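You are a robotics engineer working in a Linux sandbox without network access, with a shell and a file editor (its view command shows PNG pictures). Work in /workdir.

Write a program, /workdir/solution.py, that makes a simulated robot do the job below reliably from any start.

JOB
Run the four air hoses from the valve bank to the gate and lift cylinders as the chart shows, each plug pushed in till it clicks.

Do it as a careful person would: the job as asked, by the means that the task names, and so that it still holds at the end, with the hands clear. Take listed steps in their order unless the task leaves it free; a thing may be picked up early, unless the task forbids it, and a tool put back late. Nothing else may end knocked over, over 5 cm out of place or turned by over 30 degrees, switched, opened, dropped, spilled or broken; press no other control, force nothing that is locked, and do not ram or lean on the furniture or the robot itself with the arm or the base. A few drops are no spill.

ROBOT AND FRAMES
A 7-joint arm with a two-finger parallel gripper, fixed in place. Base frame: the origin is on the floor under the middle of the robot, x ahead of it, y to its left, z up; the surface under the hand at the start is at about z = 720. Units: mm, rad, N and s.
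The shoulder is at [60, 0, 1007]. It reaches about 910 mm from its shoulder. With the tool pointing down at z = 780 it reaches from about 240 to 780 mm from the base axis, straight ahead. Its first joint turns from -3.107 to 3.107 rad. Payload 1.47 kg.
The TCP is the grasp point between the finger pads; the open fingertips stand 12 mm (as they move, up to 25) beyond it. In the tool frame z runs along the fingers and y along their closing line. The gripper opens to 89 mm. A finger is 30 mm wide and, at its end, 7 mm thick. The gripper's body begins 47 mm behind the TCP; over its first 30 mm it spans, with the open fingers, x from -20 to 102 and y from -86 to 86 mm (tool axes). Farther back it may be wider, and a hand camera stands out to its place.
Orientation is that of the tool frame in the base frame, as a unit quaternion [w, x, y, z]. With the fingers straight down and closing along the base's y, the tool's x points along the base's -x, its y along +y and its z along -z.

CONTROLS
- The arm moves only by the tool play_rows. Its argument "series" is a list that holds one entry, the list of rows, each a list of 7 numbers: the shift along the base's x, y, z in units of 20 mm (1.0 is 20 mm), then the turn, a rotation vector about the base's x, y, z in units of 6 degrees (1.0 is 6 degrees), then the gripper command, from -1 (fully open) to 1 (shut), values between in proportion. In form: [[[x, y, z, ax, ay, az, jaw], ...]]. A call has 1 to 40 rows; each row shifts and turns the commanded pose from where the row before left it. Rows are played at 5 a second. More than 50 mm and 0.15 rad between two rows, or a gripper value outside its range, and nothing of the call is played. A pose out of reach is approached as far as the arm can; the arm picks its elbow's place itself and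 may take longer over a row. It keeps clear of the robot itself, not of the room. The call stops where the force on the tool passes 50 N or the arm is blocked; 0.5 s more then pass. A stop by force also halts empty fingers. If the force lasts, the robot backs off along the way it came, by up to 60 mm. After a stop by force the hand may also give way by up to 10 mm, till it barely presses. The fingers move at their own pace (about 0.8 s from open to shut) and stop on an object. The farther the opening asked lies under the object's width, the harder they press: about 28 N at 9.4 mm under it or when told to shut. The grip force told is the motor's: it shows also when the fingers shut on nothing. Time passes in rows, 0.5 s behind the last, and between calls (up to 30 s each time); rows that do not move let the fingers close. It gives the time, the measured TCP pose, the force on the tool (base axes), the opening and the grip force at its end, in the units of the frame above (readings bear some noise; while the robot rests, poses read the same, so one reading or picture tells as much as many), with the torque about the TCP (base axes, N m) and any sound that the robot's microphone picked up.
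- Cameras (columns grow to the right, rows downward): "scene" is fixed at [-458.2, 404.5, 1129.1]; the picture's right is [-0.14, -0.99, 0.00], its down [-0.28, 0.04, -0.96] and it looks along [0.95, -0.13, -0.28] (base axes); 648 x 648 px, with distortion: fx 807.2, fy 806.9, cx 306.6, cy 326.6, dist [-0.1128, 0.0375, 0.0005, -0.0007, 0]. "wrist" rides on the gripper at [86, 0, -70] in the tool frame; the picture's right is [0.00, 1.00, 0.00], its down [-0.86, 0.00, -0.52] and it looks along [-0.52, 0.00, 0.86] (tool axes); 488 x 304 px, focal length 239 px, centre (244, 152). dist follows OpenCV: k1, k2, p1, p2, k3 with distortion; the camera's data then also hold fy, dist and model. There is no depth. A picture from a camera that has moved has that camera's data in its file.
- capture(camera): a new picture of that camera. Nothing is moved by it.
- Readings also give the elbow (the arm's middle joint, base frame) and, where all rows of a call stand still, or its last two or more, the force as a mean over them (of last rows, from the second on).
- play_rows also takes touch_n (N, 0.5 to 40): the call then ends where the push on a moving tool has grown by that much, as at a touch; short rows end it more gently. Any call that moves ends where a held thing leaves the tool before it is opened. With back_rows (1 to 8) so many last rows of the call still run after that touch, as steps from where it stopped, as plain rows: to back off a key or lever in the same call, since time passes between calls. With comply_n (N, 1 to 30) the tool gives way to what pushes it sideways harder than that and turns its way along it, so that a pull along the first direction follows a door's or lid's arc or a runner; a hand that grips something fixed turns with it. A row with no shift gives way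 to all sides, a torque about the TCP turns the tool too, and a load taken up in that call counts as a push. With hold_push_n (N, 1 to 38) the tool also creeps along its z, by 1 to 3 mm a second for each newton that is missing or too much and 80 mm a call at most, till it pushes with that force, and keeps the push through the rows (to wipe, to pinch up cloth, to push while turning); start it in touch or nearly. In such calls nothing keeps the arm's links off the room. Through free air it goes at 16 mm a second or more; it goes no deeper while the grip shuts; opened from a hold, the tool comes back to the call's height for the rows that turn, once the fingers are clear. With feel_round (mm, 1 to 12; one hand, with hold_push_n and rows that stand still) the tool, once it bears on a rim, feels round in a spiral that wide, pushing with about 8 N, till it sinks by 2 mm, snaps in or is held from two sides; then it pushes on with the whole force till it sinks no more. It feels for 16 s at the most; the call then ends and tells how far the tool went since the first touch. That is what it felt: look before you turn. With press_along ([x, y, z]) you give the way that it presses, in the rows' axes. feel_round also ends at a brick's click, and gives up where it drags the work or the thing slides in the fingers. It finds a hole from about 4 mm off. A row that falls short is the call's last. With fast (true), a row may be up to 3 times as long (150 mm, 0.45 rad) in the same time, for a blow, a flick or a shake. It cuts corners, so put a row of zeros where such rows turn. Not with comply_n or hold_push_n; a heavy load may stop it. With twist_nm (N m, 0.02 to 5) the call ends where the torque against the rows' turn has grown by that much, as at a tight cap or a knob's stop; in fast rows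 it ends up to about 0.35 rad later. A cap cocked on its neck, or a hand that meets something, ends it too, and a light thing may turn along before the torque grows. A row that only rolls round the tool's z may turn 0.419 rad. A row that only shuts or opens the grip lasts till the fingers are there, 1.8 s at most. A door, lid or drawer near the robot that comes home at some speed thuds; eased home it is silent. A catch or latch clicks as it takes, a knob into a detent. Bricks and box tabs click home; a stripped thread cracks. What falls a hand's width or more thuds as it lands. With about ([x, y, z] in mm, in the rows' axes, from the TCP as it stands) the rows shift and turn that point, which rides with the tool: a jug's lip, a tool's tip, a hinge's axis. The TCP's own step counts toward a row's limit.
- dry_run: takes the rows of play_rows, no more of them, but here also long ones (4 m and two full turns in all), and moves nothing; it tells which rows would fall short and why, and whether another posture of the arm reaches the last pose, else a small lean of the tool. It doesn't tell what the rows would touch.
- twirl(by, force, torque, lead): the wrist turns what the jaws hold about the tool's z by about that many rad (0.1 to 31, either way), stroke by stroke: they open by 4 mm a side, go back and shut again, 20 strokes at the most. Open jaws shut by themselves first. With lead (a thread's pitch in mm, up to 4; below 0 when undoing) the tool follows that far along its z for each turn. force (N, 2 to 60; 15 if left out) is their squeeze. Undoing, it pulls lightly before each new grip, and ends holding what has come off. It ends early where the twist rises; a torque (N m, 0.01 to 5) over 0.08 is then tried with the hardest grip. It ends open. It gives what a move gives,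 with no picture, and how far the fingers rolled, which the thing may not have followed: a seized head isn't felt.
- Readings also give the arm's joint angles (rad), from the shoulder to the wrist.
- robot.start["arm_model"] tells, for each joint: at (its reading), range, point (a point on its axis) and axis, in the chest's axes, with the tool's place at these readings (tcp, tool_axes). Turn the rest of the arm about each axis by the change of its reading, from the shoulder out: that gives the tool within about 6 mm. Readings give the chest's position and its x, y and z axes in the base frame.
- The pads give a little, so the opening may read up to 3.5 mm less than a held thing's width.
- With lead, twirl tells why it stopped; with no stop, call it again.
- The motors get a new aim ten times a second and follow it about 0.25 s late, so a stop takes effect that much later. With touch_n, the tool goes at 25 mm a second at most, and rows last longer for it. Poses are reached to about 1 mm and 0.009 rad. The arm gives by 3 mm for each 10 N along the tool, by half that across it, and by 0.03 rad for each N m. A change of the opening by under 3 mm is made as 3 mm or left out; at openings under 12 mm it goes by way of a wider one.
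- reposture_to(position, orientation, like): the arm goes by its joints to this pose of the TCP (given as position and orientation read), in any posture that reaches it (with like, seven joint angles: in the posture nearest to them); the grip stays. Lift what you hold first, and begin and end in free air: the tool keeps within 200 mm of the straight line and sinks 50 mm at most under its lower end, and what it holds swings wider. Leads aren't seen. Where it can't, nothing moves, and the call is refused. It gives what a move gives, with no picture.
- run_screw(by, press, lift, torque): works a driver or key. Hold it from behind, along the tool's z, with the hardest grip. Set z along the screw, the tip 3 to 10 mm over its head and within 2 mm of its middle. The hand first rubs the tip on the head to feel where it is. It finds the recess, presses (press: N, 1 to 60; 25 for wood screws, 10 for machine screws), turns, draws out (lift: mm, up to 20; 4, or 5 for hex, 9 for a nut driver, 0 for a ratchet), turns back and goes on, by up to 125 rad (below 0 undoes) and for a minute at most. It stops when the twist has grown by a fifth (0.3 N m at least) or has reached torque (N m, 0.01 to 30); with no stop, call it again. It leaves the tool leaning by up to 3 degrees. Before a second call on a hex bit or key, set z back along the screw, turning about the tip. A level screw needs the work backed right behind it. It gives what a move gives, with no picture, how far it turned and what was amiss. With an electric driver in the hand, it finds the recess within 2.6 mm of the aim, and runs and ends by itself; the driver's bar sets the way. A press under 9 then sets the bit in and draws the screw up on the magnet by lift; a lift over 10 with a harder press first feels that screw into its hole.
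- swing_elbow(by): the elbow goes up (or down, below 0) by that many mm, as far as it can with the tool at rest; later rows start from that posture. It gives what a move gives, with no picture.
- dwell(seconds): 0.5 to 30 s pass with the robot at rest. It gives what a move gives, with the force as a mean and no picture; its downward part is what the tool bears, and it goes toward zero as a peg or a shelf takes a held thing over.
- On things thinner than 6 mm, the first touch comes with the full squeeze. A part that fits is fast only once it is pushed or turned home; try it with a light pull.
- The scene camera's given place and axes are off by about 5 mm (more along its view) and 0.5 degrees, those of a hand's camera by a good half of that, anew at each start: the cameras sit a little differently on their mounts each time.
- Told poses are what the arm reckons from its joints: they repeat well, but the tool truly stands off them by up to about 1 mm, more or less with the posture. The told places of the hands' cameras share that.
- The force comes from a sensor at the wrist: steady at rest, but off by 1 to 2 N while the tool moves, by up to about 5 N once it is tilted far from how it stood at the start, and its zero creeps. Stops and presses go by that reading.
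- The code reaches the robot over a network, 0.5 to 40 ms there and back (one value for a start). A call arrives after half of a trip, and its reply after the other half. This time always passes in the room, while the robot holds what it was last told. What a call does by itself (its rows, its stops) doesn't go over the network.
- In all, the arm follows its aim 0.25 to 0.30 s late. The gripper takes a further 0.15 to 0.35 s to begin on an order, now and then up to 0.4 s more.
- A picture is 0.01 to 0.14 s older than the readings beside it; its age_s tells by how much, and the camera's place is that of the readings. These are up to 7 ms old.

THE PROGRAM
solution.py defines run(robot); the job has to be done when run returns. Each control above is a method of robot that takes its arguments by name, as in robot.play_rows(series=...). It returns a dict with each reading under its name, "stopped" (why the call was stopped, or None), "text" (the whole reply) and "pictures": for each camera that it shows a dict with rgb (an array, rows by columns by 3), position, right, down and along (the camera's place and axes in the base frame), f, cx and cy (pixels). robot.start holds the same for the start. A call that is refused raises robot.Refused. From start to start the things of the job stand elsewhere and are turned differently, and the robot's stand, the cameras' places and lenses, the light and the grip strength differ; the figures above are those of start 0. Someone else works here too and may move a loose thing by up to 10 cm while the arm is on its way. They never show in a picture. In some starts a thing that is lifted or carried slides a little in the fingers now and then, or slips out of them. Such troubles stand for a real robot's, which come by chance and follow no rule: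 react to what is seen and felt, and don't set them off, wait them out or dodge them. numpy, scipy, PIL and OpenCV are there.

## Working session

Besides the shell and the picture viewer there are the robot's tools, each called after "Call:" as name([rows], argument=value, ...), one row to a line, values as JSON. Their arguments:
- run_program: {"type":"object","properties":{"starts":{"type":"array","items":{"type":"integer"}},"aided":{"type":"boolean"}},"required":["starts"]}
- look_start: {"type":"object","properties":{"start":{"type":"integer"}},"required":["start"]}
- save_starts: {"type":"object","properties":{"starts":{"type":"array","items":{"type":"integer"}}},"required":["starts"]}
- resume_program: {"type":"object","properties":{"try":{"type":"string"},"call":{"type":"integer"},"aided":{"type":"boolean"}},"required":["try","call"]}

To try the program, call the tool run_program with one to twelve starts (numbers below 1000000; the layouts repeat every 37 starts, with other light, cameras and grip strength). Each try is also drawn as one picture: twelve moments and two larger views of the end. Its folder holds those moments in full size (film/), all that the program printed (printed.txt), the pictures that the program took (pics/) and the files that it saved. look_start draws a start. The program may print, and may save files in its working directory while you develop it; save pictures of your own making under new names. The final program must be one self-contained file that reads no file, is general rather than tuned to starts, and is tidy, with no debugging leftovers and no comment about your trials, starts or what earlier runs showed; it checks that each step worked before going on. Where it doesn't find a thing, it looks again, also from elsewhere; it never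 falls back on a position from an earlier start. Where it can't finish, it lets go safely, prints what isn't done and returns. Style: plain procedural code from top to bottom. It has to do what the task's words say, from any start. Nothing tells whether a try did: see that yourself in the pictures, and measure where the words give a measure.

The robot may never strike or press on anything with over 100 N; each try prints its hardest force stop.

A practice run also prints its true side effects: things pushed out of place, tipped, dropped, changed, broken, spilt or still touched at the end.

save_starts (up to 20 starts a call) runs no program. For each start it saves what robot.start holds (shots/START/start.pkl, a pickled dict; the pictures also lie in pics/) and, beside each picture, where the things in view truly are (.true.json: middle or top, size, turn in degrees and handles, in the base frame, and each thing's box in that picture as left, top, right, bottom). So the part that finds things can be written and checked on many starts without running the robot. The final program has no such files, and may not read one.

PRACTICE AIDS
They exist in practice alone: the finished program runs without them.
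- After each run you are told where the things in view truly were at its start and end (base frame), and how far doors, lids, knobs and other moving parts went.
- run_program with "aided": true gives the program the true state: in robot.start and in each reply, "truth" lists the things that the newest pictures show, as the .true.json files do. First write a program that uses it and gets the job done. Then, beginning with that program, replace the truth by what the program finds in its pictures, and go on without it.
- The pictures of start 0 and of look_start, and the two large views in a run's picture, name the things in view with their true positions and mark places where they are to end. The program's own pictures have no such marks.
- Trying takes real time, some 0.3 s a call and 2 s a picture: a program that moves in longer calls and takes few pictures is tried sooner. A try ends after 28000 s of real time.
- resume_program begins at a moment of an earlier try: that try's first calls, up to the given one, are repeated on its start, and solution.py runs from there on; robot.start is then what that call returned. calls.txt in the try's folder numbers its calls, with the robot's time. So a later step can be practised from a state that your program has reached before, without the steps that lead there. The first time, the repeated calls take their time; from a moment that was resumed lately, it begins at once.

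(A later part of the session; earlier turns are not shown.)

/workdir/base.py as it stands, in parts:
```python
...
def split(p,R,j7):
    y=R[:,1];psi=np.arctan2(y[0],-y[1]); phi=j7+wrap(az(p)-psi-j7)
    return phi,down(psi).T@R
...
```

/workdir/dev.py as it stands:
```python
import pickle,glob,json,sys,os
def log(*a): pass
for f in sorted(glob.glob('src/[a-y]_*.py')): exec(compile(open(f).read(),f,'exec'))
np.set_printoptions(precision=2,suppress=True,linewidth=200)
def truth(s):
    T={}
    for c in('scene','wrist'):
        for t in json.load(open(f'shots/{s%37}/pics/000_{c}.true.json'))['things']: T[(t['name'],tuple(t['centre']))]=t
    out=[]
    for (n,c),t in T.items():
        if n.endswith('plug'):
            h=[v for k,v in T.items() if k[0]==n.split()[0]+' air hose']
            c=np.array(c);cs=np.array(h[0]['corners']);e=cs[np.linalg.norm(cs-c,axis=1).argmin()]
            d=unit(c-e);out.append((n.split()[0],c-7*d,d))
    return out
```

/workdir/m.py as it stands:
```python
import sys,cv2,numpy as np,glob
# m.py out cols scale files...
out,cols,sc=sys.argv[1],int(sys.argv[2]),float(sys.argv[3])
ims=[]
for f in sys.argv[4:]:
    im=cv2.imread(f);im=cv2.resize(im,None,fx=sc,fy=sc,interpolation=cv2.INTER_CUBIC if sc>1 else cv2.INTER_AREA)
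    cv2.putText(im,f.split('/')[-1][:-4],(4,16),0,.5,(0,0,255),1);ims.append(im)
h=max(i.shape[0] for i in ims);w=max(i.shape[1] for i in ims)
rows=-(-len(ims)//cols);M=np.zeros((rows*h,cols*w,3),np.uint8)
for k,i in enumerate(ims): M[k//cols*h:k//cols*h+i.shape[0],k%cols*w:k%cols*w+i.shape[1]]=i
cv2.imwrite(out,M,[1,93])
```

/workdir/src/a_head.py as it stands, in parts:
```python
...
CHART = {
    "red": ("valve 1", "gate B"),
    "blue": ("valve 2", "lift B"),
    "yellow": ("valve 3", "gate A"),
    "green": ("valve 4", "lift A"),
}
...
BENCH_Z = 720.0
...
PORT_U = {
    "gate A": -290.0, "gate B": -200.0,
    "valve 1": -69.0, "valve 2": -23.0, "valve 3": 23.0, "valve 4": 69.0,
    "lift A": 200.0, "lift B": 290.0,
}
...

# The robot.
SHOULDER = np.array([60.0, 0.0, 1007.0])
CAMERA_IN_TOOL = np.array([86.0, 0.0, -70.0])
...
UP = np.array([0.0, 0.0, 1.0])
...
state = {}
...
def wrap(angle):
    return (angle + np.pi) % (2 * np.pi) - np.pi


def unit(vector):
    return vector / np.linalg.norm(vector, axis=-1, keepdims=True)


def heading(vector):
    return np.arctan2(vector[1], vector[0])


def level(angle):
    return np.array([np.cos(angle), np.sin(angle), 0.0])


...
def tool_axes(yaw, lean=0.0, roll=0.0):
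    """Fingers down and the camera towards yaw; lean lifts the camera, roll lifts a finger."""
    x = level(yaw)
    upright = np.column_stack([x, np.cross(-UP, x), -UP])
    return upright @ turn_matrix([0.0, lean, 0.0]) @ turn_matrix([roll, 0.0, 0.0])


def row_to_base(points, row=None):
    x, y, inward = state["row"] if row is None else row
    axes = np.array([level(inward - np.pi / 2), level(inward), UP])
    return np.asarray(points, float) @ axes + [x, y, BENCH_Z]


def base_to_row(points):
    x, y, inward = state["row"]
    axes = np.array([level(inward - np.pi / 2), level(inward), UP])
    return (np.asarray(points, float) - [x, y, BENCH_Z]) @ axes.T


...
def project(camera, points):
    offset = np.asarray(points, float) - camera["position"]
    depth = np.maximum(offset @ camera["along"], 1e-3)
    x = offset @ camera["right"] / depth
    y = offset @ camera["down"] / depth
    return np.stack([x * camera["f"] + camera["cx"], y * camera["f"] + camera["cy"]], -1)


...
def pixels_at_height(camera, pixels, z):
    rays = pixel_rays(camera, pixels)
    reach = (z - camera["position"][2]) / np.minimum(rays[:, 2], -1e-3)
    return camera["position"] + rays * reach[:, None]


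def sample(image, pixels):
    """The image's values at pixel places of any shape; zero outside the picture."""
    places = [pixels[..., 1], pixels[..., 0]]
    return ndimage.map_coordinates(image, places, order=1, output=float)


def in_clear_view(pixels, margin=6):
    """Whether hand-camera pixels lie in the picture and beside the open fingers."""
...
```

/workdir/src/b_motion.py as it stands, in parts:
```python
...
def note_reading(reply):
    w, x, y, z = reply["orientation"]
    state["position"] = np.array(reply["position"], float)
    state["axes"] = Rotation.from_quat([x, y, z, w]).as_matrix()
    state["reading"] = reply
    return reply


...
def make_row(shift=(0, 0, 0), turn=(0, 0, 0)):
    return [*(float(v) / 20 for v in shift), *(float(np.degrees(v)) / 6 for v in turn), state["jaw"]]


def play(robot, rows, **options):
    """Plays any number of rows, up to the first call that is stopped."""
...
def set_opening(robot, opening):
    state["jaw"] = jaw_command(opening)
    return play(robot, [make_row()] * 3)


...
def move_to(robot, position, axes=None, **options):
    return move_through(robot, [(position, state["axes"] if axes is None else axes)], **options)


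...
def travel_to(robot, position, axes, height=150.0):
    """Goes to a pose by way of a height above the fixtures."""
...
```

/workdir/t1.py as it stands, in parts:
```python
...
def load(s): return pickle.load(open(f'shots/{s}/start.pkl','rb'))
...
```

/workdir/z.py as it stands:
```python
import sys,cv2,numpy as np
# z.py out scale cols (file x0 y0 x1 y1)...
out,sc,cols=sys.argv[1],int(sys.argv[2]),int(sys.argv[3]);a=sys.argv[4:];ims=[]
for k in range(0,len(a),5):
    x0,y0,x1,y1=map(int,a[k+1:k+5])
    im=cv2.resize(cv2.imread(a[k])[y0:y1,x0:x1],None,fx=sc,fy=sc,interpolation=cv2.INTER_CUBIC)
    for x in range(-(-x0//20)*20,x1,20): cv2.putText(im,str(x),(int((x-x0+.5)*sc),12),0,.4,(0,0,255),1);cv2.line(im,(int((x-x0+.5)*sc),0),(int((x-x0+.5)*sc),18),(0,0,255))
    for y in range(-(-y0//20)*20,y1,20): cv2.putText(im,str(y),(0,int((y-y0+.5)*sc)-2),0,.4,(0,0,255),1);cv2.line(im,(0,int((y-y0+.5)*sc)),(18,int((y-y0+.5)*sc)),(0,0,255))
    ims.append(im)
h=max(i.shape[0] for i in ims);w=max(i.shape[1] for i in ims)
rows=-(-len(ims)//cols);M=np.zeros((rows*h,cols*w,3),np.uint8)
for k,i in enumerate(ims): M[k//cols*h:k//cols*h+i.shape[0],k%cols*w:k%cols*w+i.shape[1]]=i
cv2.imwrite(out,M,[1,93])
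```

View /workdir/v/sv3.png

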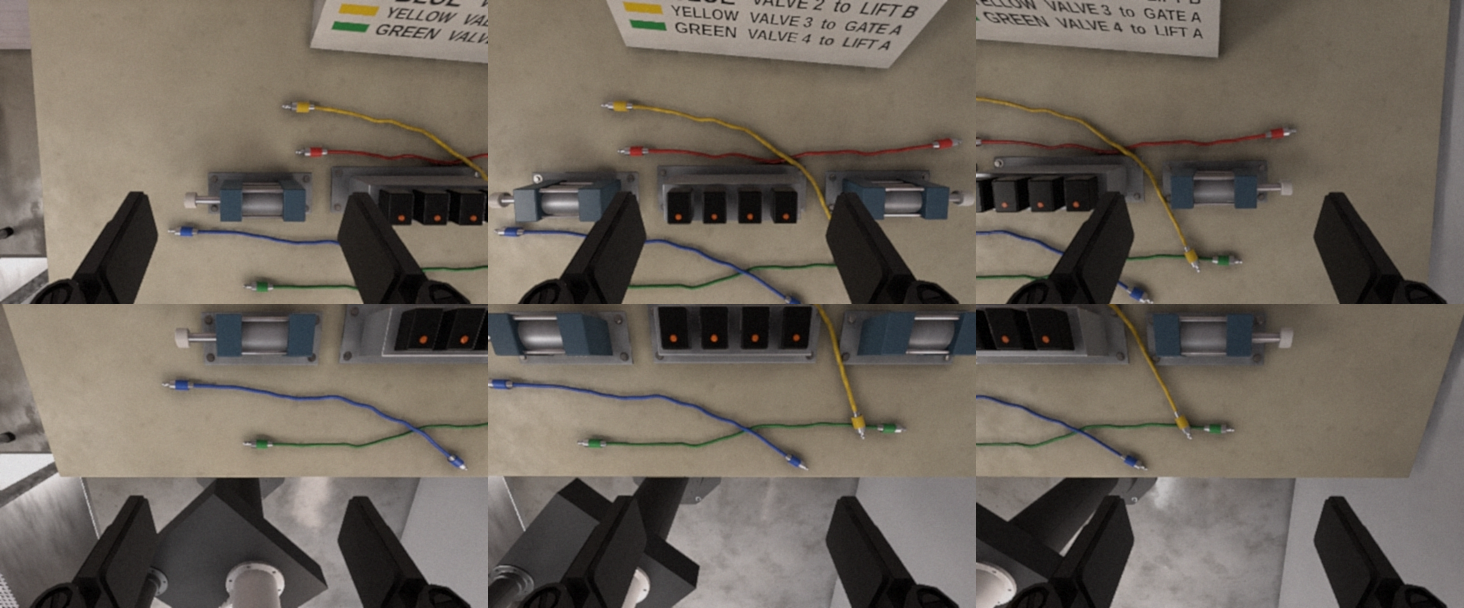

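```bash
cd /workdir && cat > t11.py <<'E'
exec(open('dev.py').read())
rows=pickle.load(open('rows.pkl','rb'))
import matplotlib; matplotlib.use('Agg'); import matplotlib.pyplot as plt
E
python3 t11.py; python3 - <<'E'
import os;os.chdir('/workdir')
exec(open('dev.py').read())
rows=pickle.load(open('rows.pkl','rb'))
print(type(rows), rows[0])
for s in range(37):
    r=rows[s]
    state['row']=np.array(r[:3],float) if len(r)==3 else r
    sh=base_to_row(SHOULDER)
    o=f'{s:2d} sh({sh[0]:4.0f},{sh[1]:4.0f}) '
    for c,p,d in sorted(truth(s),key=lambda t:(t[0],base_to_row(t[1])[0])):
        q=base_to_row(p);e=base_to_row(p+d)-q
        o+=f'{c[0]}({q[0]:.0f},{q[1]:.0f},{q[2]:.0f}|{np.degrees(heading(e)):.0f}) '
    print(o)
E
```

```text
<class 'dict'> [484.78 220.92   0.79]
 0 sh(-144,-457) b(-350,-35,8|164) b(145,-92,8|-5) g(-287,-73,8|-178) g(213,-55,8|6) r(-176,118,8|-175) r(323,176,8|5) y(-235,197,8|-176) y(266,230,8|4) 
 1 sh(-253,-457) b(-375,-124,8|178) b(126,-149,8|-4) g(-267,-44,8|169) g(228,-130,8|-9) r(-157,148,8|-176) r(343,127,8|-4) y(-190,83,8|-166) y(297,192,8|4) 
 2 sh(-190,-457) b(-344,-101,8|-178) b(157,-77,8|2) g(-150,-112,8|180) g(351,-114,8|-0) r(-218,123,8|178) r(281,139,8|-4) y(-298,197,8|-166) y(162,82,8|-37) 
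 3 sh(-246,-457) b(-367,-40,8|178) b(108,-171,8|-32) g(-239,-139,8|176) g(259,-111,8|-4) r(-153,96,8|-178) r(348,106,8|9) y(-176,169,8|178) y(205,-97,15|-66) 
 4 sh(-149,-507) b(-318,-72,8|175) b(180,-141,8|-9) g(-334,-161,8|178) g(155,-72,8|16) r(-138,96,8|178) r(364,92,8|0) y(-190,185,8|178) y(312,189,8|0) 
 5 sh(-148,-457) b(-378,-154,8|180) b(124,-154,8|0) g(-122,-76,8|178) g(380,-86,8|0) r(-362,97,8|-180) r(139,106,8|0) y(-302,159,8|-173) y(198,207,8|5) 
 6 sh(-237,-340) b(-272,-159,8|-178) b(208,-29,8|23) g(-182,-51,8|170) r(-346,129,8|178) r(155,111,8|-2) y(-306,170,8|-178) y(196,195,8|2) 
 7 sh(-194,-457) b(-263,-63,8|180) b(239,-75,8|-2) g(-312,-148,8|-175) g(189,-113,8|5) r(-305,117,8|176) r(196,96,8|-2) y(-182,142,8|-173) y(317,197,8|7) 
 8 sh(-195,-457) b(-190,-39,9|168) b(305,-128,9|-11) g(-278,-132,8|176) g(147,54,9|58) r(-171,108,8|173) r(324,147,8|16) y(-131,171,8|167) y(365,108,8|-0) 
 9 sh(-146,-457) b(-346,-40,8|166) b(142,-160,8|-14) g(-180,-76,8|171) g(318,-139,8|-7) r(-189,87,8|-178) r(313,105,8|2) y(-277,139,8|-166) y(206,274,10|13) 
10 sh(-227,-453) b(-344,-44,8|173) b(146,-149,8|-18) g(-259,-177,8|-165) g(222,-41,8|10) r(-336,93,8|180) r(166,104,8|0) y(161,171,8|0) 
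11 sh(-192,-389) b(-323,-103,8|173) b(176,-163,8|-7) g(-229,-92,8|-175) g(271,-46,8|5) r(-221,136,8|180) r(281,128,8|0) y(-297,113,8|178) y(205,89,8|-2) 
12 sh(-146,-457) b(-129,-153,8|178) b(372,-170,8|-2) g(-138,-100,8|178) g(364,-121,8|-2) r(-247,119,8|180) r(255,111,8|0) y(-266,230,8|176) y(235,198,8|-5) 
13 sh(-179,-503) b(-236,-171,8|180) b(266,-179,8|0) g(-319,-88,8|-178) g(182,-72,8|2) r(-217,101,8|180) r(285,100,8|0) y(-174,156,8|180) y(328,168,8|0) 
14 sh(-257,-457) b(-234,-62,8|-176) b(268,-47,8|4) g(-201,-101,8|180) g(301,-91,8|2) r(-159,134,9|168) y(-260,104,8|-173) y(236,173,8|7) 
15 sh(-198,-507) b(-225,-61,8|-178) b(277,-49,8|2) g(-175,-132,8|-175) g(325,-87,8|5) r(-330,147,8|178) r(172,121,8|-4) y(-295,219,8|173) y(203,162,8|-7) 
16 sh(-153,-507) b(-348,-107,8|173) b(150,-172,8|-7) g(-254,-98,8|-176) g(246,-49,8|5) r(-275,206,8|169) r(218,113,8|-11) y(-167,202,8|175) y(333,154,8|-4) 
17 sh(-192,-389) b(-367,-64,8|178) b(134,-79,8|-2) g(-183,-45,9|165) r(-200,73,8|-170) y(-307,90,8|-170) y(189,177,8|10) 
18 sh(-140,-340) b(-335,-170,8|-178) b(166,-140,8|3) g(-199,-60,8|178) g(303,-82,8|-2) r(-199,104,8|180) r(303,85,8|-2) y(-170,161,8|-173) y(328,226,8|7) 
19 sh( -71,-453) b(-321,-94,8|-175) b(180,-68,8|2) g(-164,-75,9|172) g(334,-134,8|-7) r(-174,110,8|-175) r(325,162,8|5) y(-100,199,8|151) y(370,84,8|13) 
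20 sh(-249,-457) b(-376,-91,8|171) b(121,-168,8|-9) g(-294,-122,9|-168) g(203,-45,8|7) r(-144,9,24|-121) r(291,151,8|7) y(-277,165,8|176) y(221,100,8|-6) 
21 sh( -99,-507) b(-156,-138,8|180) b(346,-146,8|-2) g(-318,-124,8|-175) g(182,-87,8|4) r(-352,131,8|-180) r(149,138,8|0) y(-230,221,8|171) y(268,155,8|-7) 
22 sh(-246,-507) b(-162,-72,8|176) b(338,-114,8|-5) g(-192,-140,8|178) g(311,-152,8|-4) r(-258,127,8|174) r(229,194,8|27) y(-157,165,8|178) y(340,95,8|-7) 
23 sh(-236,-453) b(-173,-164,8|178) b(329,-186,8|-2) g(-358,-108,8|178) g(144,-128,8|-2) r(-258,231,8|173) r(233,125,8|-10) y(-370,167,8|170) y(127,163,8|8) 
24 sh(-199,-507) b(-340,-113,8|176) b(161,-134,8|-4) g(-245,-129,8|176) g(256,-164,8|-2) r(-316,88,8|-178) r(186,109,8|2) y(-227,114,8|-178) y(270,186,8|11) 
25 sh(-341,-340) b(-156,-177,8|-162) b(338,-177,8|-12) g(-254,-70,8|180) g(248,-91,8|0) r(-188,96,8|-173) r(311,157,8|5) y(-270,138,8|178) y(229,88,8|-7) 
26 sh(-244,-457) b(-357,-38,8|166) b(127,-166,8|-16) g(180,-88,8|0) r(-182,108,8|178) r(320,87,8|-2) y(-295,124,8|-175) y(207,162,8|5) 
27 sh(-197,-457) b(-305,-108,8|-175) b(195,-60,8|4) g(-148,-118,8|176) g(354,-140,8|-2) r(-308,212,8|150) r(168,106,8|11) y(-343,133,8|-178) y(156,165,8|4) 
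28 sh(-174,-453) b(-202,-160,8|-175) b(285,-50,8|12) g(-257,-81,8|180) g(244,-102,8|-2) r(-174,83,8|-178) r(328,92,8|0) y(-267,101,8|-172) y(231,162,8|7) 
29 sh(-173,-503) b(-162,-89,8|178) b(339,-106,8|-5) g(-318,-177,8|-173) g(178,-176,8|-15) r(-179,93,8|-173) r(319,163,8|8) y(-314,205,8|175) y(187,172,8|-2) 
30 sh(-151,-457) b(-308,-137,8|178) b(193,-159,8|0) g(-315,-52,8|173) g(183,-112,8|-7) r(-238,93,8|-178) r(263,115,8|4) y(-227,217,8|178) y(276,207,8|-2) 
31 sh(-142,-457) b(-210,-47,8|178) b(291,-72,8|-4) g(-322,-139,8|-180) g(179,-129,8|2) r(-251,127,8|180) r(250,128,8|0) y(-207,95,8|180) y(295,96,8|-0) 
32 sh(-140,-340) b(-317,-155,8|180) b(185,-154,8|0) g(-160,-67,8|180) g(342,-80,8|-2) r(-119,104,8|178) y(-297,119,8|-173) y(200,186,8|8) 
33 sh(-198,-457) b(-159,-141,8|-175) b(341,-93,8|5) g(-346,-116,8|-173) g(151,-47,8|7) r(-196,105,8|178) r(305,86,8|-4) y(-282,188,8|-178) y(220,200,8|0) 
34 sh(-342,-389) b(-313,-167,8|-165) b(172,-43,8|7) g(-179,-61,9|155) g(311,-84,8|7) r(-154,139,8|178) r(347,99,8|-2) y(-321,214,8|175) y(179,168,8|-5) 
35 sh(-131,-453) b(-318,-57,8|168) b(173,-164,8|-10) g(-173,-157,8|-178) g(328,-123,8|2) r(-227,87,8|-175) r(274,128,8|5) y(-331,125,8|-173) y(167,184,8|8) 
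36 sh(-286,-389) b(-171,-58,8|178) b(331,-69,8|-2) g(-343,-67,8|175) g(159,-92,8|-2) r(-303,117,8|178) r(198,99,8|-2) y(-302,210,8|173) y(196,145,8|-7) Traceback (most recent call last):
  File "/workdir/t11.py", line 3, in <module>
    import matplotlib; matplotlib.use('Agg'); import matplotlib.pyplot as plt
    ^^^^^^^^^^^^^^^^^
ModuleNotFoundError: No module named 'matplotlib'
```

```bash
cd /workdir && python3 m.py v/a.png 3 1 runs/006_start0/pics/059_wrist.png runs/006_start0/pics/061_wrist.png runs/007_start0/pics/065_wrist.png runs/007_start0/pics/067_wrist.png runs/007_start0/pics/070_wrist.png runs/007_start0/pics/072_wrist.png; python3 z.py v/b.png 5 3 runs/007_start0/pics/065_wrist.png 194 130 294 260 runs/007_start0/pics/067_wrist.png 194 130 294 260 runs/007_start0/pics/070_wrist.png 194 130 294 260
```

```text
(no output)
```

View /workdir/v/a.png

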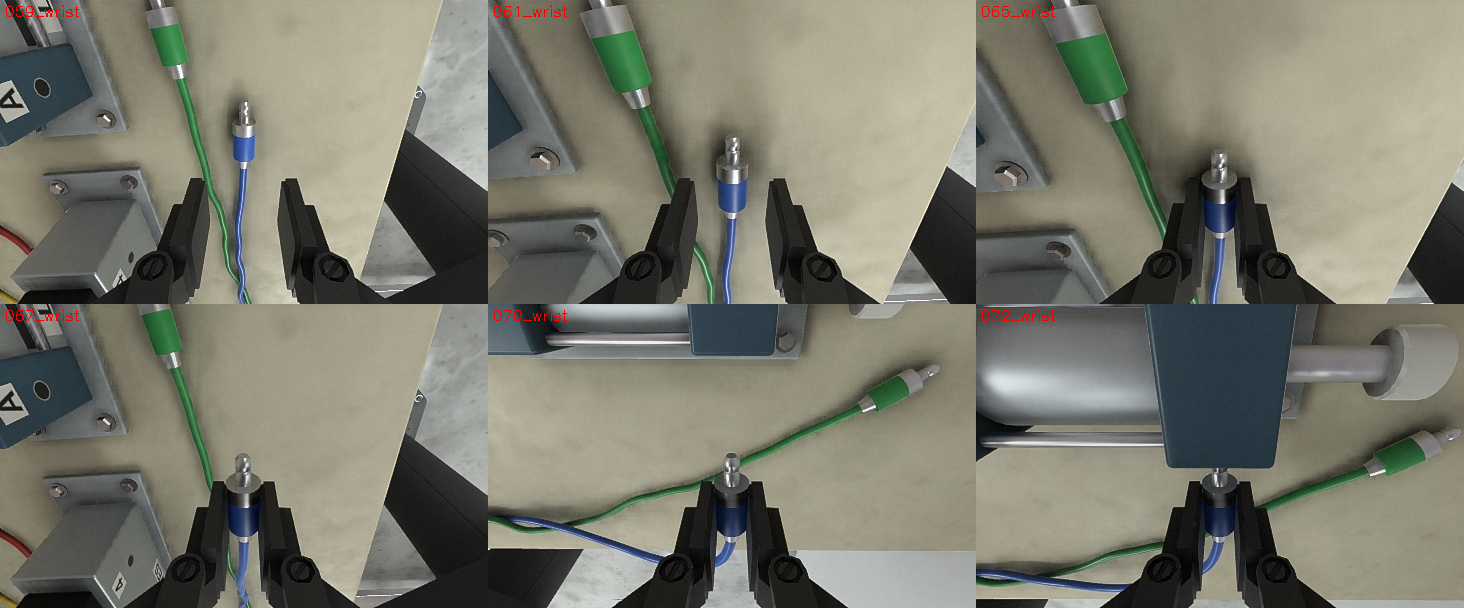

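View /workdir/v/b.png

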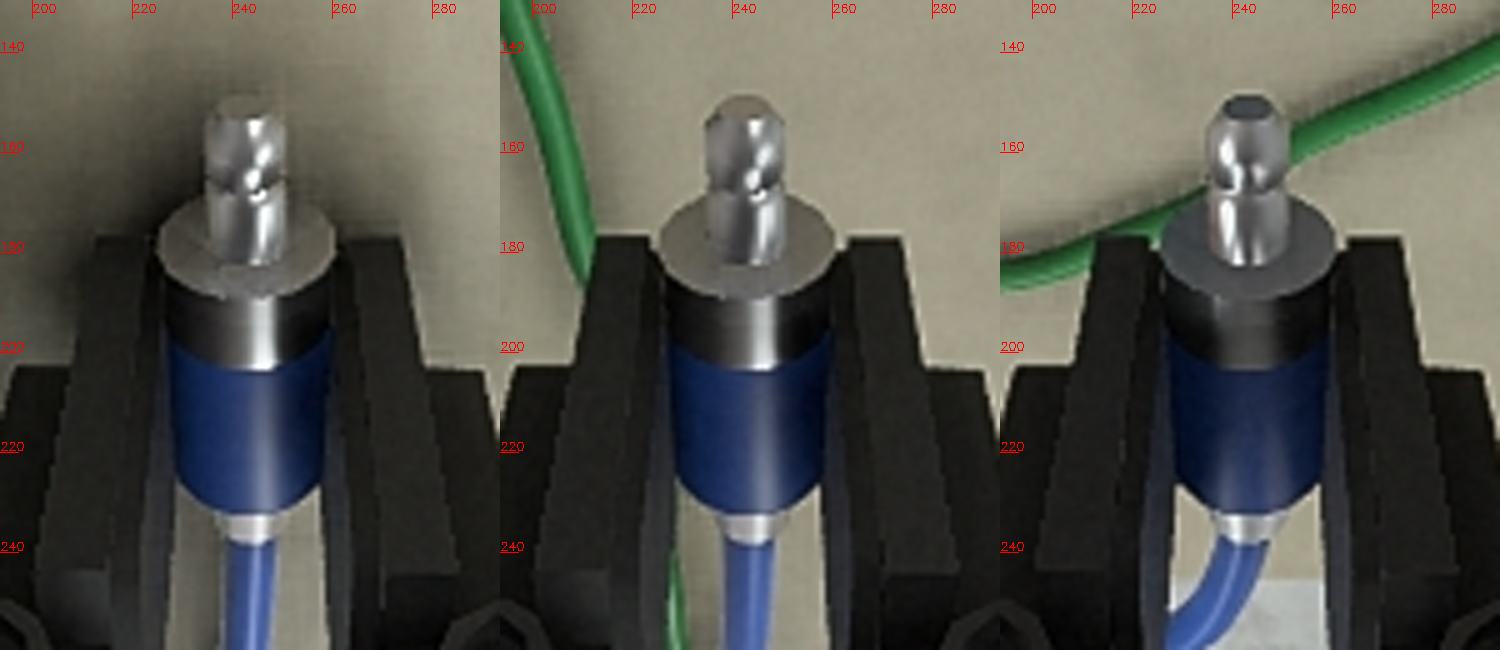

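```bash
cd /workdir && cat > src/z_test3.py <<'E'
np.set_printoptions(precision=1,suppress=True,linewidth=200)
def log(*a): print(*a,file=open('log.txt','a'))
def run(robot):
    state.clear();state.update(jaw=-1.0,mount=np.zeros(6));note_reading(robot.start)
    state['row']=np.array([487.1,219.1,np.pi/4]);n=level(np.pi/4);u=level(-np.pi/4)
    def probe(tag,start,R,d,length):
        travel_to(robot,row_to_base(start),R,height=170)
        play(robot,[make_row(d*1.5)]*int(length/1.5),touch_n=2.5)
        r=state['reading']
        log(tag,base_to_row(state['position']),np.array(r['wrist_force'])@np.array([u,n,UP]).T,np.array(r['moment']),(r['stopped'] or '')[:40],r['time'])
        move_to(robot,row_to_base(start),R,step=8)
    set_opening(robot,23)
    R=tool_axes(np.pi/4+np.pi/2)
    for z in (28,38,48,58,68,78):
        probe(f'side block z{z}',[-200,-75+ (z-28)*.5,z],R,n,59)
    probe('side barrel z28',[-245,-75,28],R,n,59)
    probe('side bank z28',[-23,-85,28],R,n,59)
    probe('side bank z40',[-23,-85,40],R,n,59)
    R=tool_axes(np.pi/4)
    set_opening(robot,16)
    for nn in (-22,-40,-55,-75):
        probe(f'down over valve n{nn}',[-69,nn,80],R,-UP,45)
    probe('down over gate',[-200,-60,50],R,-UP,22)
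    R=tool_axes(np.pi/4+2.6)
    probe('back',[-245,-50,28],tool_axes(np.pi/4+np.pi),n,45)
E
cat src/a_head.py src/b_motion.py src/c_fixtures.py src/z_test3.py > solution.py
```

```text
(no output)
```

Call:
run_program(starts=[0])

```text
start 0: the program crashed; ended at 61 s after 23 calls; force stops 0; side effects: air blue hose is still touched; picture: runs/011_start0/film.png
truly, at the start (base frame, mm): red air hose middle [640.0, 273.0, 724.0]; red hose plug middle [438.0, 433.0, 728.0], turned -165.0 degrees; red hose plug middle [843.0, 113.0, 728.0], turned -154.0 degrees; blue air hose middle [360.0, 244.0, 727.0]; blue hose plug middle [209.0, 450.0, 728.0], turned 11.0 degrees; blue hose plug middle [527.0, 48.0, 728.0], turned -141.0 degrees; yellow air hose middle [647.0, 361.0, 724.0]; yellow hose plug middle [453.0, 531.0, 728.0], turned -148.0 degrees; yellow hose plug middle [841.0, 191.0, 728.0], turned 156.0 degrees; green air hose middle [409.0, 198.0, 725.0]; green hose plug middle [225.0, 377.0, 728.0], turned 47.0 degrees; green hose plug middle [602.0, 27.0, 728.0], turned -131.0 degrees
truly, at the end (base frame, mm): red air hose middle [640.0, 273.0, 724.0]; red hose plug middle [438.0, 433.0, 728.0], turned -165.0 degrees; blue air hose middle [364.0, 245.0, 727.0]; blue hose plug middle [202.0, 444.0, 728.0], turned 32.0 degrees; blue hose plug middle [525.0, 45.0, 728.0], turned -143.0 degrees; yellow air hose middle [647.0, 361.0, 724.0]; yellow hose plug middle [453.0, 531.0, 728.0], turned -148.0 degrees; yellow hose plug middle [841.0, 191.0, 728.0], turned 156.0 degrees; green air hose middle [413.0, 200.0, 725.0]; green hose plug middle [227.0, 379.0, 728.0], turned 87.0 degrees; green hose plug middle [604.0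, 27.0, 728.0], turned -133.0 degrees; hose chart middle [660.0, 518.0, 853.0], turned -43.0 degrees
Traceback (most recent call last):
  File "solution.py", line 468, in run
    probe('side bank z28',[-23,-85,28],R,n,59)
    ~~~~~^^^^^^^^^^^^^^^^^^^^^^^^^^^^^^^^^^^^^
  File "solution.py", line 458, in probe
    travel_to(robot,row_to_base(start),R,height=170)
    ~~~~~~~~~^^^^^^^^^^^^^^^^^^^^^^^^^^^^^^^^^^^^^^^
  File "solution.py", line 252, in travel_to
    return move_through(robot, poses)
  File "solution.py", line 228, in move_through
    raise Trouble(f"the hand fell {missing:.0f} mm short ({reply['stopped'] or 'out of reach'})")
<run_path>.Trouble: the hand fell 6 mm short (out of reach)
```

```bash
cd /workdir; cat runs/011_start0/log.txt
```

```text
side block z28 [-199.3  -62.4   28.1] [-0.1 -0.3  0. ] [ 0. -0.  0.] stopped in row 11: the force on the tool 7.7
side block z38 [-200.6  -46.5   38.3] [-0.1 -0.1  0.2] [ 0. -0.  0.] stopped in row 17: the force on the tool 15.0
side block z48 [-200.3  -34.4   47.4] [-0.  -0.3  0.5] [ 0. -0.  0.] stopped in row 22: the force on the tool 23.5
side block z58 [-199.7  -24.9   57.7] [-0.1 -1.1  0.4] [-0. -0.  0.] stopped in row 25: the force on the tool 32.9
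side block z68 [-200.1  -25.    68.2] [-0.1 -0.8  0.2] [ 0. -0.  0.] stopped in row 22: the force on the tool 41.5
side block z78 [-200.3  -25.    77.2] [-0.1 -0.7  0.1] [-0. -0.  0.] stopped in row 18: the force on the tool 49.1
side barrel z28 [-244.7  -52.5   29. ] [ 0.3 -1.1  2.3] [ 0. -0.  0.] stopped in row 17: the force on the tool 56.7
```

```bash
cd /workdir && cat > src/z_test3.py <<'E'
np.set_printoptions(precision=1,suppress=True,linewidth=200)
def log(*a): print(*a,file=open('log.txt','a'))
def run(robot):
    state.clear();state.update(jaw=-1.0,mount=np.zeros(6));note_reading(robot.start)
    state['row']=np.array([487.1,219.1,np.pi/4]);n=level(np.pi/4);u=level(-np.pi/4)
    def probe(tag,start,R,d,length):
      try:
        travel_to(robot,row_to_base(start),R,height=150)
        play(robot,[make_row(d*1.5)]*int(length/1.5),touch_n=2.5)
        r=state['reading']
        log(tag,base_to_row(state['position']),np.array(r['wrist_force'])@np.array([u,n,UP]).T,np.array(r['moment']),(r['stopped'] or '')[:200],r['time'])
        move_to(robot,row_to_base(start),R,step=8)
      except Trouble as e: log(tag,e)
    set_opening(robot,23)
    R=tool_axes(np.pi/4+np.pi/2)
    probe('side bank z40',[-23,-100,40],R,n,59)
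    probe('side bank z48',[-23,-90,48],R,n,59)
    probe('side block z86',[-200,-40,86],R,n,30)
    probe('side block z91',[-200,-40,91],R,n,30)
    R=tool_axes(np.pi/4)
    set_opening(robot,16)
    for nn in (-22,-40,-55,-75,-95):
        probe(f'down over valve n{nn}',[-69,nn,75],R,-UP,36)
    probe('front',[-200,-40,60],R,n,36)
    R=tool_axes(np.pi/4+np.pi)
    probe('back z40',[-290,-50,40],R,n,45)
    probe('back z40 bank',[69,-50,40],R,n,45)
E
cat src/a_head.py src/b_motion.py src/c_fixtures.py src/z_test3.py > solution.py
```

```text
(no output)
```

Call:
run_program(starts=[0])

```text
start 0: the program ran to its end; ended at 119 s after 38 calls; force stops 0; side effects: none; picture: runs/012_start0/film.png
truly, at the start (base frame, mm): red air hose middle [640.0, 273.0, 724.0]; red hose plug middle [438.0, 433.0, 728.0], turned -165.0 degrees; red hose plug middle [843.0, 113.0, 728.0], turned -154.0 degrees; blue air hose middle [360.0, 244.0, 727.0]; blue hose plug middle [209.0, 450.0, 728.0], turned 11.0 degrees; blue hose plug middle [527.0, 48.0, 728.0], turned -141.0 degrees; yellow air hose middle [647.0, 361.0, 724.0]; yellow hose plug middle [453.0, 531.0, 728.0], turned -148.0 degrees; yellow hose plug middle [841.0, 191.0, 728.0], turned 156.0 degrees; green air hose middle [409.0, 198.0, 725.0]; green hose plug middle [225.0, 377.0, 728.0], turned 47.0 degrees; green hose plug middle [602.0, 27.0, 728.0], turned -131.0 degrees
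truly, at the end (base frame, mm): red air hose middle [640.0, 273.0, 724.0]; red hose plug middle [438.0, 433.0, 728.0], turned -165.0 degrees; blue air hose middle [360.0, 244.0, 727.0]; blue hose plug middle [209.0, 450.0, 728.0], turned 21.0 degrees; blue hose plug middle [527.0, 48.0, 728.0], turned -141.0 degrees; yellow air hose middle [647.0, 361.0, 724.0]; yellow hose plug middle [453.0, 531.0, 728.0], turned -148.0 degrees; yellow hose plug middle [841.0, 191.0, 728.0], turned 156.0 degrees; green air hose middle [409.0, 198.0, 725.0]; green hose plug middle [225.0, 377.0, 728.0], turned 47.0 degrees; green hose plug middle [602.0, 27.0, 728.0], turned -131.0 degrees; hose chart middle [660.0, 518.0, 853.0], turned -43.0 degrees
```

```bash
cd /workdir; cat runs/012_start0/log.txt
```

```text
side bank z40 [-22.8 -56.5  40.3] [-0.2 -0.9  0.4] [ 0.1 -0.1  0. ] stopped in row 30: the force on the tool changed by as much as was asked; the commanded pose now lies on the row's line, as far along as the tool got 11.4
side bank z48 [-22.5 -56.3  48.6] [-0.3 -1.   0.2] [ 0.  -0.1  0. ] stopped in row 24: the force on the tool changed by as much as was asked; the commanded pose now lies on the row's line, as far along as the tool got 20.7
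side block z86 [-199.5  -24.8   86.7] [-0.  -0.7  0.2] [-0.  0.  0.] stopped in row 12: the force on the tool changed by as much as was asked; the commanded pose now lies on the row's line, as far along as the tool got 28.0
side block z91 [-200.   -16.8   90.7] [-0.  -1.6  0.6] [-0.  0.  0.] stopped in row 18: the force on the tool changed by as much as was asked; the commanded pose now lies on the row's line, as far along as the tool got 34.6
down over valve n-22 [-69.9 -21.6  38.4] [-0.4 -0.6  0.3] [ 0. -0.  0.] stopped in row 24: the force on the tool changed by as much as was asked; the commanded pose now lies on the row's line, as far along as the tool got 47.5
down over valve n-40 [-69.  -39.7  38.7] [-0.2  0.1  0. ] [-0. -0.  0.]  56.4
down over valve n-55 [-68.9 -54.7  38.1] [-0.1 -0.1  0.4] [ 0. -0.  0.]  65.3
down over valve n-75 [-68.2 -74.6  39.2] [-0.2  0.1  0.1] [-0. -0.  0.]  74.2
down over valve n-95 [-68.7 -94.9  38.8] [-0.1 -0.1  0. ] [-0. -0.  0.]  83.1
front [-200.1  -14.6   59.6] [-0.  -0.3  0.3] [ 0. -0.  0.] stopped in row 19: the force on the tool changed by as much as was asked; the commanded pose now lies on the row's line, as far along as the tool got 91.6
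back z40 [-290.4  -15.3   40. ] [-0.2 -0.2  0. ] [-0.  -0.1  0. ] stopped in row 26: the force on the tool changed by as much as was asked; the commanded pose now lies on the row's line, as far along as the tool got 105.7
back z40 bank [ 68.4 -15.4  40. ] [-0.1 -0.4  0.2] [-0. -0.  0.] stopped in row 25: the force on the tool changed by as much as was asked; the commanded pose now lies on the row's line, as far along as the tool got 117.0
```

```bash
cd /workdir && cat > src/d_plugs.py <<'E'
# ---------------------------------------------------------------- finding plugs and hoses

def tints(rgb):
    logs = np.log(cv2.GaussianBlur(rgb.astype(np.float32), (0, 0), 0.5) + 10)
    return np.stack([logs[..., 0] - logs[..., 1], logs[..., 2] - logs[..., 1]], -1)


def learn_bench_tint(cameras):
    """The bench's colour in this light; the hoses' colours are taken relative to it."""
    u, n = np.mgrid[-450:451:10, -170:171:10]
    points = row_to_base(np.stack([u, n, 0 * u], -1)[np.abs(n - 25) > 75])
    values = []
    for camera in cameras:
        pixels = project(camera, points)
        column, row = pixels[in_clear_view(pixels)].round().astype(int).T
        values.append(tints(camera["rgb"])[row, column])
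    state["bench tint"] = np.median(np.vstack(values), axis=0)


def colour_share(camera, colour):
    """For each pixel, from 0 to 1, how much of it has that hose's colour."""
    if colour not in camera:
        tint = tints(camera["rgb"]) - state["bench tint"]
        hue = np.array(HUES[colour])
        along = tint @ hue / (hue @ hue)
        across = np.abs(tint @ [hue[1], -hue[0]]) / (hue @ hue)
        lit = np.clip((camera["rgb"].max(-1) - 18.0) / 14, 0, 1)
        camera[colour] = np.clip((along - np.maximum(2 * across - 0.45, 0) - 0.25) / 0.5, 0, 1) * lit
    return camera[colour]


def bench_grid(middle, half, step):
    x, y = np.mgrid[-half:half + step:step, -half:half + step:step]
    return np.stack([middle[0] + x, middle[1] + y, np.full(x.shape, middle[2])], -1)


def seen_on(camera, points, colour):
    """The colour's share at points in the room; zero where the hand camera doesn't see them."""
    pixels = project(camera, points)
    return sample(colour_share(camera, colour), pixels) * in_clear_view(pixels, 0)


def plugs_in_picture(camera, colour):
    """Plugs of that colour that lie on the bench: a coloured sleeve with the hose on one side."""
    grid = bench_grid([*camera["position"][:2], BENCH_Z + PLUG_RADIUS], 1.3 * (camera["position"][2] - BENCH_Z), 2.0)
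    disc = np.hypot(*np.mgrid[-3:4, -3:4]) < 3.3
    core = ndimage.gaussian_filter(cv2.filter2D(seen_on(camera, grid, colour), -1, disc / disc.sum()), 1.0)
    angles = np.arange(0, 2 * np.pi, np.pi / 36)
    forward = np.array([level(angle) for angle in angles])[:, None]
    sideways = np.cross(UP, forward)
    plugs = []
    for peak in np.argwhere((core == ndimage.maximum_filter(core, 9)) & (core > 0.62)):
        near = np.argwhere(core[max(peak[0] - 5, 0):peak[0] + 6, max(peak[1] - 5, 0):peak[1] + 6] > 0.9 * core[tuple(peak)])
        centre = grid[tuple((near + np.maximum(peak - 5, 0)).T)].mean(0)

        def cover(xs, ys):
            x, y = (values.reshape(-1, 1) for values in np.meshgrid(xs, ys))
            return seen_on(camera, centre + x * forward + y * sideways, colour).mean(1)

        surround = cover([-6, 0, 6], [-16, 16]) + cover([18, 24], [-4, 0, 4])
        stub = cover([-23, -26, -29], [-1, 1])
        score = cover([-8, -4, 0, 4, 8], [-5, 0, 5]) + stub - surround
        best = score.argmax()
        u, n, _ = base_to_row(centre)
        if score[best] > 0.85 and surround[best] < 0.4 and -280 < n < 310 and abs(u) < 650:
            sight = centre - camera["position"]
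            plugs.append(dict(colour=colour, centre=centre, axis=forward[best, 0],
                              quality=score[best] - np.hypot(*sight[:2]) / -sight[2]))
    return plugs


def seated_centre(port):
    return state["ports"][port] - SEATED_DEPTH * level(state["row"][2])


def loose_plugs(cameras):
    """The plugs in the pictures, each once, without those that sit in their ports."""
    found = []
    for camera, colour in itertools.product(cameras, CHART):
        seated = [pixels_at_height(camera, project(camera, seated_centre(port)), BENCH_Z + PLUG_RADIUS)[0]
                  for port in CHART[colour] if port in state["done"]]
        found += [plug for plug in plugs_in_picture(camera, colour)
                  if all(np.linalg.norm(plug["centre"] - place) > 16 for place in seated)]
    plugs = []
    for plug in sorted(found, key=lambda plug: -plug["quality"]):
        same = [other for other in plugs if other["colour"] == plug["colour"]]
        if len(same) < len(open_ports(plug["colour"])):
            if all(np.linalg.norm(other["centre"] - plug["centre"]) > 30 for other in same):
                plugs.append(plug)
    return plugs


def open_ports(colour):
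    """The ports that this hose has still to go into, from left to right."""
    return sorted(set(CHART[colour]) - state["done"], key=PORT_U.get)


def cylinder_cover(camera, pixels, centre, axis, span, radii):
    """How much of each pixel a piece of the plug covers."""
    side = unit(np.cross(axis, camera["position"] - centre))
    angles = np.arange(16)[:, None] * np.pi / 8
    rim = np.cos(angles) * side + np.sin(angles) * np.cross(axis, side)
    points = project(camera, np.vstack([centre + x * axis + radius * rim for x, radius in zip(span, radii)]))
    hull = points[cv2.convexHull(points.astype(np.float32), returnPoints=False)[:, 0]]
    edges = np.roll(hull, -1, 0) - hull
    normals = unit(np.column_stack([edges[:, 1], -edges[:, 0]]))
    outside = (pixels @ normals.T - (hull * normals).sum(1)).max(1)
    return 0.5 - 0.5 * np.tanh(outside / 0.9)


def drawn_plug(camera, pixels, centre, axis):
    """The share of the hose's colour that a plug in that pose gives the pixels."""
    sleeve = cylinder_cover(camera, pixels, centre, axis, (-10, 10), (PLUG_RADIUS, PLUG_RADIUS))
    stub = cylinder_cover(camera, pixels, centre, axis, (-24, -18), (HOSE_RADIUS, HOSE_RADIUS))
    tail = cylinder_cover(camera, pixels, centre, axis, (-18, -10), (3.5, 5.0))
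    ahead = (camera["position"] - centre) @ axis
    if ahead < -10:
        return np.maximum(sleeve * (1 - tail), stub)
    collar = cylinder_cover(camera, pixels, centre, axis, (10, 18), (PLUG_RADIUS, PLUG_RADIUS))
    return np.maximum(sleeve * (1 - collar * (ahead > 10)), stub * (1 - tail))


def fit_plug(cameras, plug, freedom):
    """Fits a plug's pose to pictures. freedom: how far it may well be off in x, y, z, yaw and pitch."""
    colour, start = plug["colour"], plug["centre"]
    views = []
    for camera in cameras:
        scale = camera["f"] / ((start - camera["position"]) @ camera["along"])
        middle = project(camera, start - 4 * plug["axis"])
        offsets = np.stack(np.mgrid[-60:61, -60:61], -1).reshape(-1, 2)
        pixels = middle.round() + offsets[np.hypot(*offsets.T) < 27 * scale]
        pixels = pixels[in_clear_view(pixels, 1)]
        views.append((camera, pixels, sample(colour_share(camera, colour), pixels)))

    def pose(values):
        pitch = np.arcsin(plug["axis"][2]) + values[4]
        return start + values[:3], np.cos(pitch) * level(heading(plug["axis"]) + values[3]) + np.sin(pitch) * UP

    def misfit(values):
        errors = [drawn_plug(camera, pixels, *pose(values)) - seen for camera, pixels, seen in views]
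        return np.concatenate(errors + [0.7 * values / freedom])

    values = least_squares(misfit, np.zeros(5), x_scale=[1, 1, 1, 0.05, 0.05], diff_step=None, max_nfev=40).x
    centre, axis = pose(values)
    drawn = [drawn_plug(camera, pixels, centre, axis) for camera, pixels, _ in views]
    match = min((shape @ seen) / max(shape @ shape, 1.0) for shape, (_, _, seen) in zip(drawn, views))
    return dict(plug, centre=centre, axis=axis, match=match)
E
python3 - <<'E'
s=open('/workdir/src/a_head.py').read()
s=s.replace('''# The robot.
''','''# The hoses. A plug's centre is the middle of its coloured sleeve; its axis points to its tip.
HUES = {"red": (0.92, 0.06), "blue": (-0.38, 0.68), "yellow": (0.13, -1.0), "green": (-0.70, -0.38)}
HOSE_RADIUS = 3.0
HOSE_LENGTH = 502.0
PLUG_RADIUS = 8.0
PLUG_NOSE = 32.0
SEATED_DEPTH = 18.3

# The robot.
''')
open('/workdir/src/a_head.py','w').write(s)
E
cat > t10.py <<'E'
exec(open('dev.py').read())
import time
fs=sorted(glob.glob('runs/00[89]_start*/survey.pkl'),key=lambda f:int(f.split('start')[1].split('/')[0]))
for f in fs:
    s=int(f.split('start')[1].split('/')[0])
    cams,st=pickle.load(open(f,'rb'));state.clear();state.update(st);state['done']=set()
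    learn_bench_tint(cams);t=time.time()
    P=loose_plugs(cams);T=truth(s)
    allp=[p for c in cams for col in CHART for p in plugs_in_picture(c,col)]
    false=[(p['colour'],base_to_row(p['centre']).round(),round(p['quality'],2)) for p in allp if min([np.linalg.norm(p['centre']-q['centre']) for q in P if q['colour']==p['colour']])>20]
    o=f'{s} {state["bench tint"]} {len(P)} {time.time()-t:.1f}s '
    for c,p,d in T:
        q=min([q for q in P if q['colour']==c],key=lambda q:np.linalg.norm(q['centre']-p))
        o+=f"{c[0]}({np.linalg.norm((q['centre']-p)[:2]):.0f},{np.degrees(wrap(heading(q['axis'])-heading(d))):.0f},{q['quality']:.1f}) "
    print(o,false)
    if s in(3,17):
        ims=[np.dstack([colour_share(c,'blue'),colour_share(c,'green')+colour_share(c,'yellow'),colour_share(c,'red')+colour_share(c,'yellow')]).clip(0,1)*255 for c in cams]
        cv2.imwrite(f'v/sh{s}.png',np.vstack([np.hstack(ims[3:][::-1]),np.hstack(ims[:3])]))
E
python3 t10.py
```

```text
2 [ 0.05 -0.14] 8 0.9s r(2,2,1.8) r(1,-1,1.8) b(2,3,1.6) b(3,-2,1.6) y(2,1,1.6) y(2,-3,1.2) g(2,0,1.3) g(1,-5,1.4)  [('yellow', array([-178.,  306.,    8.]), np.float64(0.99)), ('yellow', array([-158.,  305.,    8.]), np.float64(1.18)), ('green', array([-168.,  282.,    8.]), np.float64(1.0)), ('green', array([-150.,  281.,    8.]), np.float64(1.1)), ('yellow', array([-136.,  307.,    8.]), np.float64(1.06)), ('yellow', array([-117.,  306.,    8.]), np.float64(1.09)), ('green', array([-143.,  282.,    8.]), np.float64(0.96)), ('green', array([-125.,  281.,    8.]), np.float64(1.29))]
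3 [ 0.08 -0.14] 8 0.9s r(3,-2,1.5) r(2,1,1.6) b(1,2,1.7) b(3,-3,1.3) y(1,-3,1.1) y(6,1,1.1) g(444,4,1.1) g(536,-6,1.1)  [('green', array([-241., -141.,    8.]), np.float64(1.03)), ('green', array([-244., -140.,    8.]), np.float64(0.7)), ('green', array([ 262., -112.,    8.]), np.float64(0.82)), ('green', array([ 258., -112.,    8.]), np.float64(1.08)), ('green', array([ 257., -111.,    8.]), np.float64(0.93)), ('yellow', array([92., 79.,  8.]), np.float64(0.84)), ('green', array([-241., -141.,    8.]), np.float64(0.85))]
5 [ 0.08 -0.17] 8 0.8s r(1,0,1.5) r(4,0,1.4) b(1,0,1.3) b(4,0,1.2) y(1,-2,1.3) y(0,-0,1.2) g(385,-178,1.3) g(3,0,1.3)  [('green', array([-119.,  -76.,    8.]), np.float64(1.14)), ('green', array([-123.,  -76.,    8.]), np.float64(1.29)), ('green', array([-123.,  -77.,    8.]), np.float64(0.31)), ('green', array([-126.,  -77.,    8.]), np.float64(0.33)), ('green', array([-123.,  -77.,    8.]), np.float64(0.93)), ('green', array([-230.,  302.,    8.]), np.float64(1.02))]
8 [ 0.06 -0.06] 8 0.8s r(3,2,1.7) r(2,-1,1.7) b(3,2,1.6) b(1,1,1.6) y(3,3,1.5) y(3,-5,1.6) g(1,4,1.5) g(1,-3,1.6)  [('green', array([-187.,  292.,    8.]), np.float64(1.16)), ('green', array([-169.,  291.,    8.]), np.float64(0.92)), ('green', array([-161.,  293.,    8.]), np.float64(1.42))]
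9 [ 0.08 -0.16] 8 0.8s r(0,3,1.6) r(2,3,1.7) b(3,-1,1.7) b(0,-1,1.4) y(1,-4,1.6) y(2,2,1.3) g(1,4,1.6) g(501,-178,1.6)  [('green', array([ 323., -141.,    8.]), np.float64(0.73)), ('green', array([ 318., -140.,    8.]), np.float64(1.38)), ('green', array([ 317., -139.,    8.]), np.float64(1.15))]
13 [ 0.07 -0.13] 8 0.7s r(2,0,1.7) r(2,0,1.7) b(1,0,1.3) b(2,-5,1.3) y(149,-175,1.4) y(1,0,1.5) g(2,3,1.5) g(2,-2,1.4)  [('yellow', array([-178.,  159.,    8.]), np.float64(1.19)), ('yellow', array([-144.,  297.,    8.]), np.float64(1.1)), ('green', array([-138.,  272.,    8.]), np.float64(1.22)), ('green', array([-111.,  274.,    8.]), np.float64(1.25)), ('yellow', array([-175.,  159.,    8.]), np.float64(1.38)), ('green', array([-111.,  271.,    8.]), np.float64(1.11)), ('green', array([-90., 273.,   8.]), np.float64(0.95))]
14 [ 0.12 -0.19] 8 0.8s r(1,2,1.7) b(1,1,1.8) b(2,-4,1.9) y(2,3,1.6) y(2,3,1.4) g(1,5,1.6) g(1,-2,1.6)  [('green', array([-78., 290.,   8.]), np.float64(0.94)), ('green', array([-66., 288.,   8.]), np.float64(0.87)), ('green', array([-59., 288.,   8.]), np.float64(1.32)), ('green', array([-39., 288.,   8.]), np.float64(0.86))]
17 [ 0.06 -0.14] 8 0.7s r(2,5,1.7) b(3,2,1.7) b(1,2,1.6) y(2,5,1.6) y(1,0,1.4) g(1,-0,1.7)  [('green', array([-271.,  308.,    8.]), np.float64(1.09)), ('green', array([-295.,  309.,    8.]), np.float64(0.99)), ('green', array([-254.,  309.,    8.]), np.float64(1.07))]
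20 [ 0.06 -0.16] 8 0.8s r(3,-19,1.5) r(2,3,1.7) b(2,4,1.5) b(1,-1,1.3) y(3,4,1.6) y(2,-4,1.5) g(2,3,1.4) g(3,3,1.5)  [('red', array([-107.,   36.,    8.]), np.float64(0.58)), ('red', array([-69.,  63.,   8.]), np.float64(0.74)), ('red', array([-49.,  45.,   8.]), np.float64(0.62)), ('red', array([-3., 66.,  8.]), np.float64(0.73)), ('green', array([-109.,  296.,    8.]), np.float64(0.9))]
25 [ 0.1  -0.17] 8 0.8s r(1,3,1.4) r(1,5,1.5) b(2,2,0.9) b(2,2,1.0) y(0,2,1.4) y(1,-3,1.2) g(0,0,1.0) g(503,-180,1.0)  [('green', array([253., -91.,   8.]), np.float64(0.73)), ('green', array([250., -91.,   8.]), np.float64(0.83)), ('green', array([250., -90.,   8.]), np.float64(0.51)), ('green', array([-137.,  295.,    8.]), np.float64(0.57))]
26 [ 0.11 -0.18] 8 0.8s r(2,-3,1.6) r(3,2,1.6) b(2,4,1.6) b(2,-4,1.3) y(3,-0,1.4) y(398,165,1.4) g(2,0,1.3)  [('yellow', array([201., 162.,   8.]), np.float64(1.23)), ('yellow', array([204., 162.,   8.]), np.float64(1.24)), ('green', array([-184.,  270.,    8.]), np.float64(0.76)), ('yellow', array([-149.,  294.,    8.]), np.float64(1.06)), ('green', array([-160.,  270.,    8.]), np.float64(0.92))]
34 [ 0.07 -0.21] 8 0.8s r(3,-3,1.5) r(3,-3,1.6) b(2,-0,1.4) b(2,-2,1.8) y(1,-0,1.3) y(1,-0,1.3) g(3,0,1.4) g(3,-2,1.5)  [('green', array([-183.,  307.,    8.]), np.float64(0.98)), ('green', array([-159.,  308.,    8.]), np.float64(1.21))][ WARN:0@2.109] global loadsave.cpp:1063 imwrite_ Unsupported depth image for selected encoder is fallbacked to CV_8U.
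```

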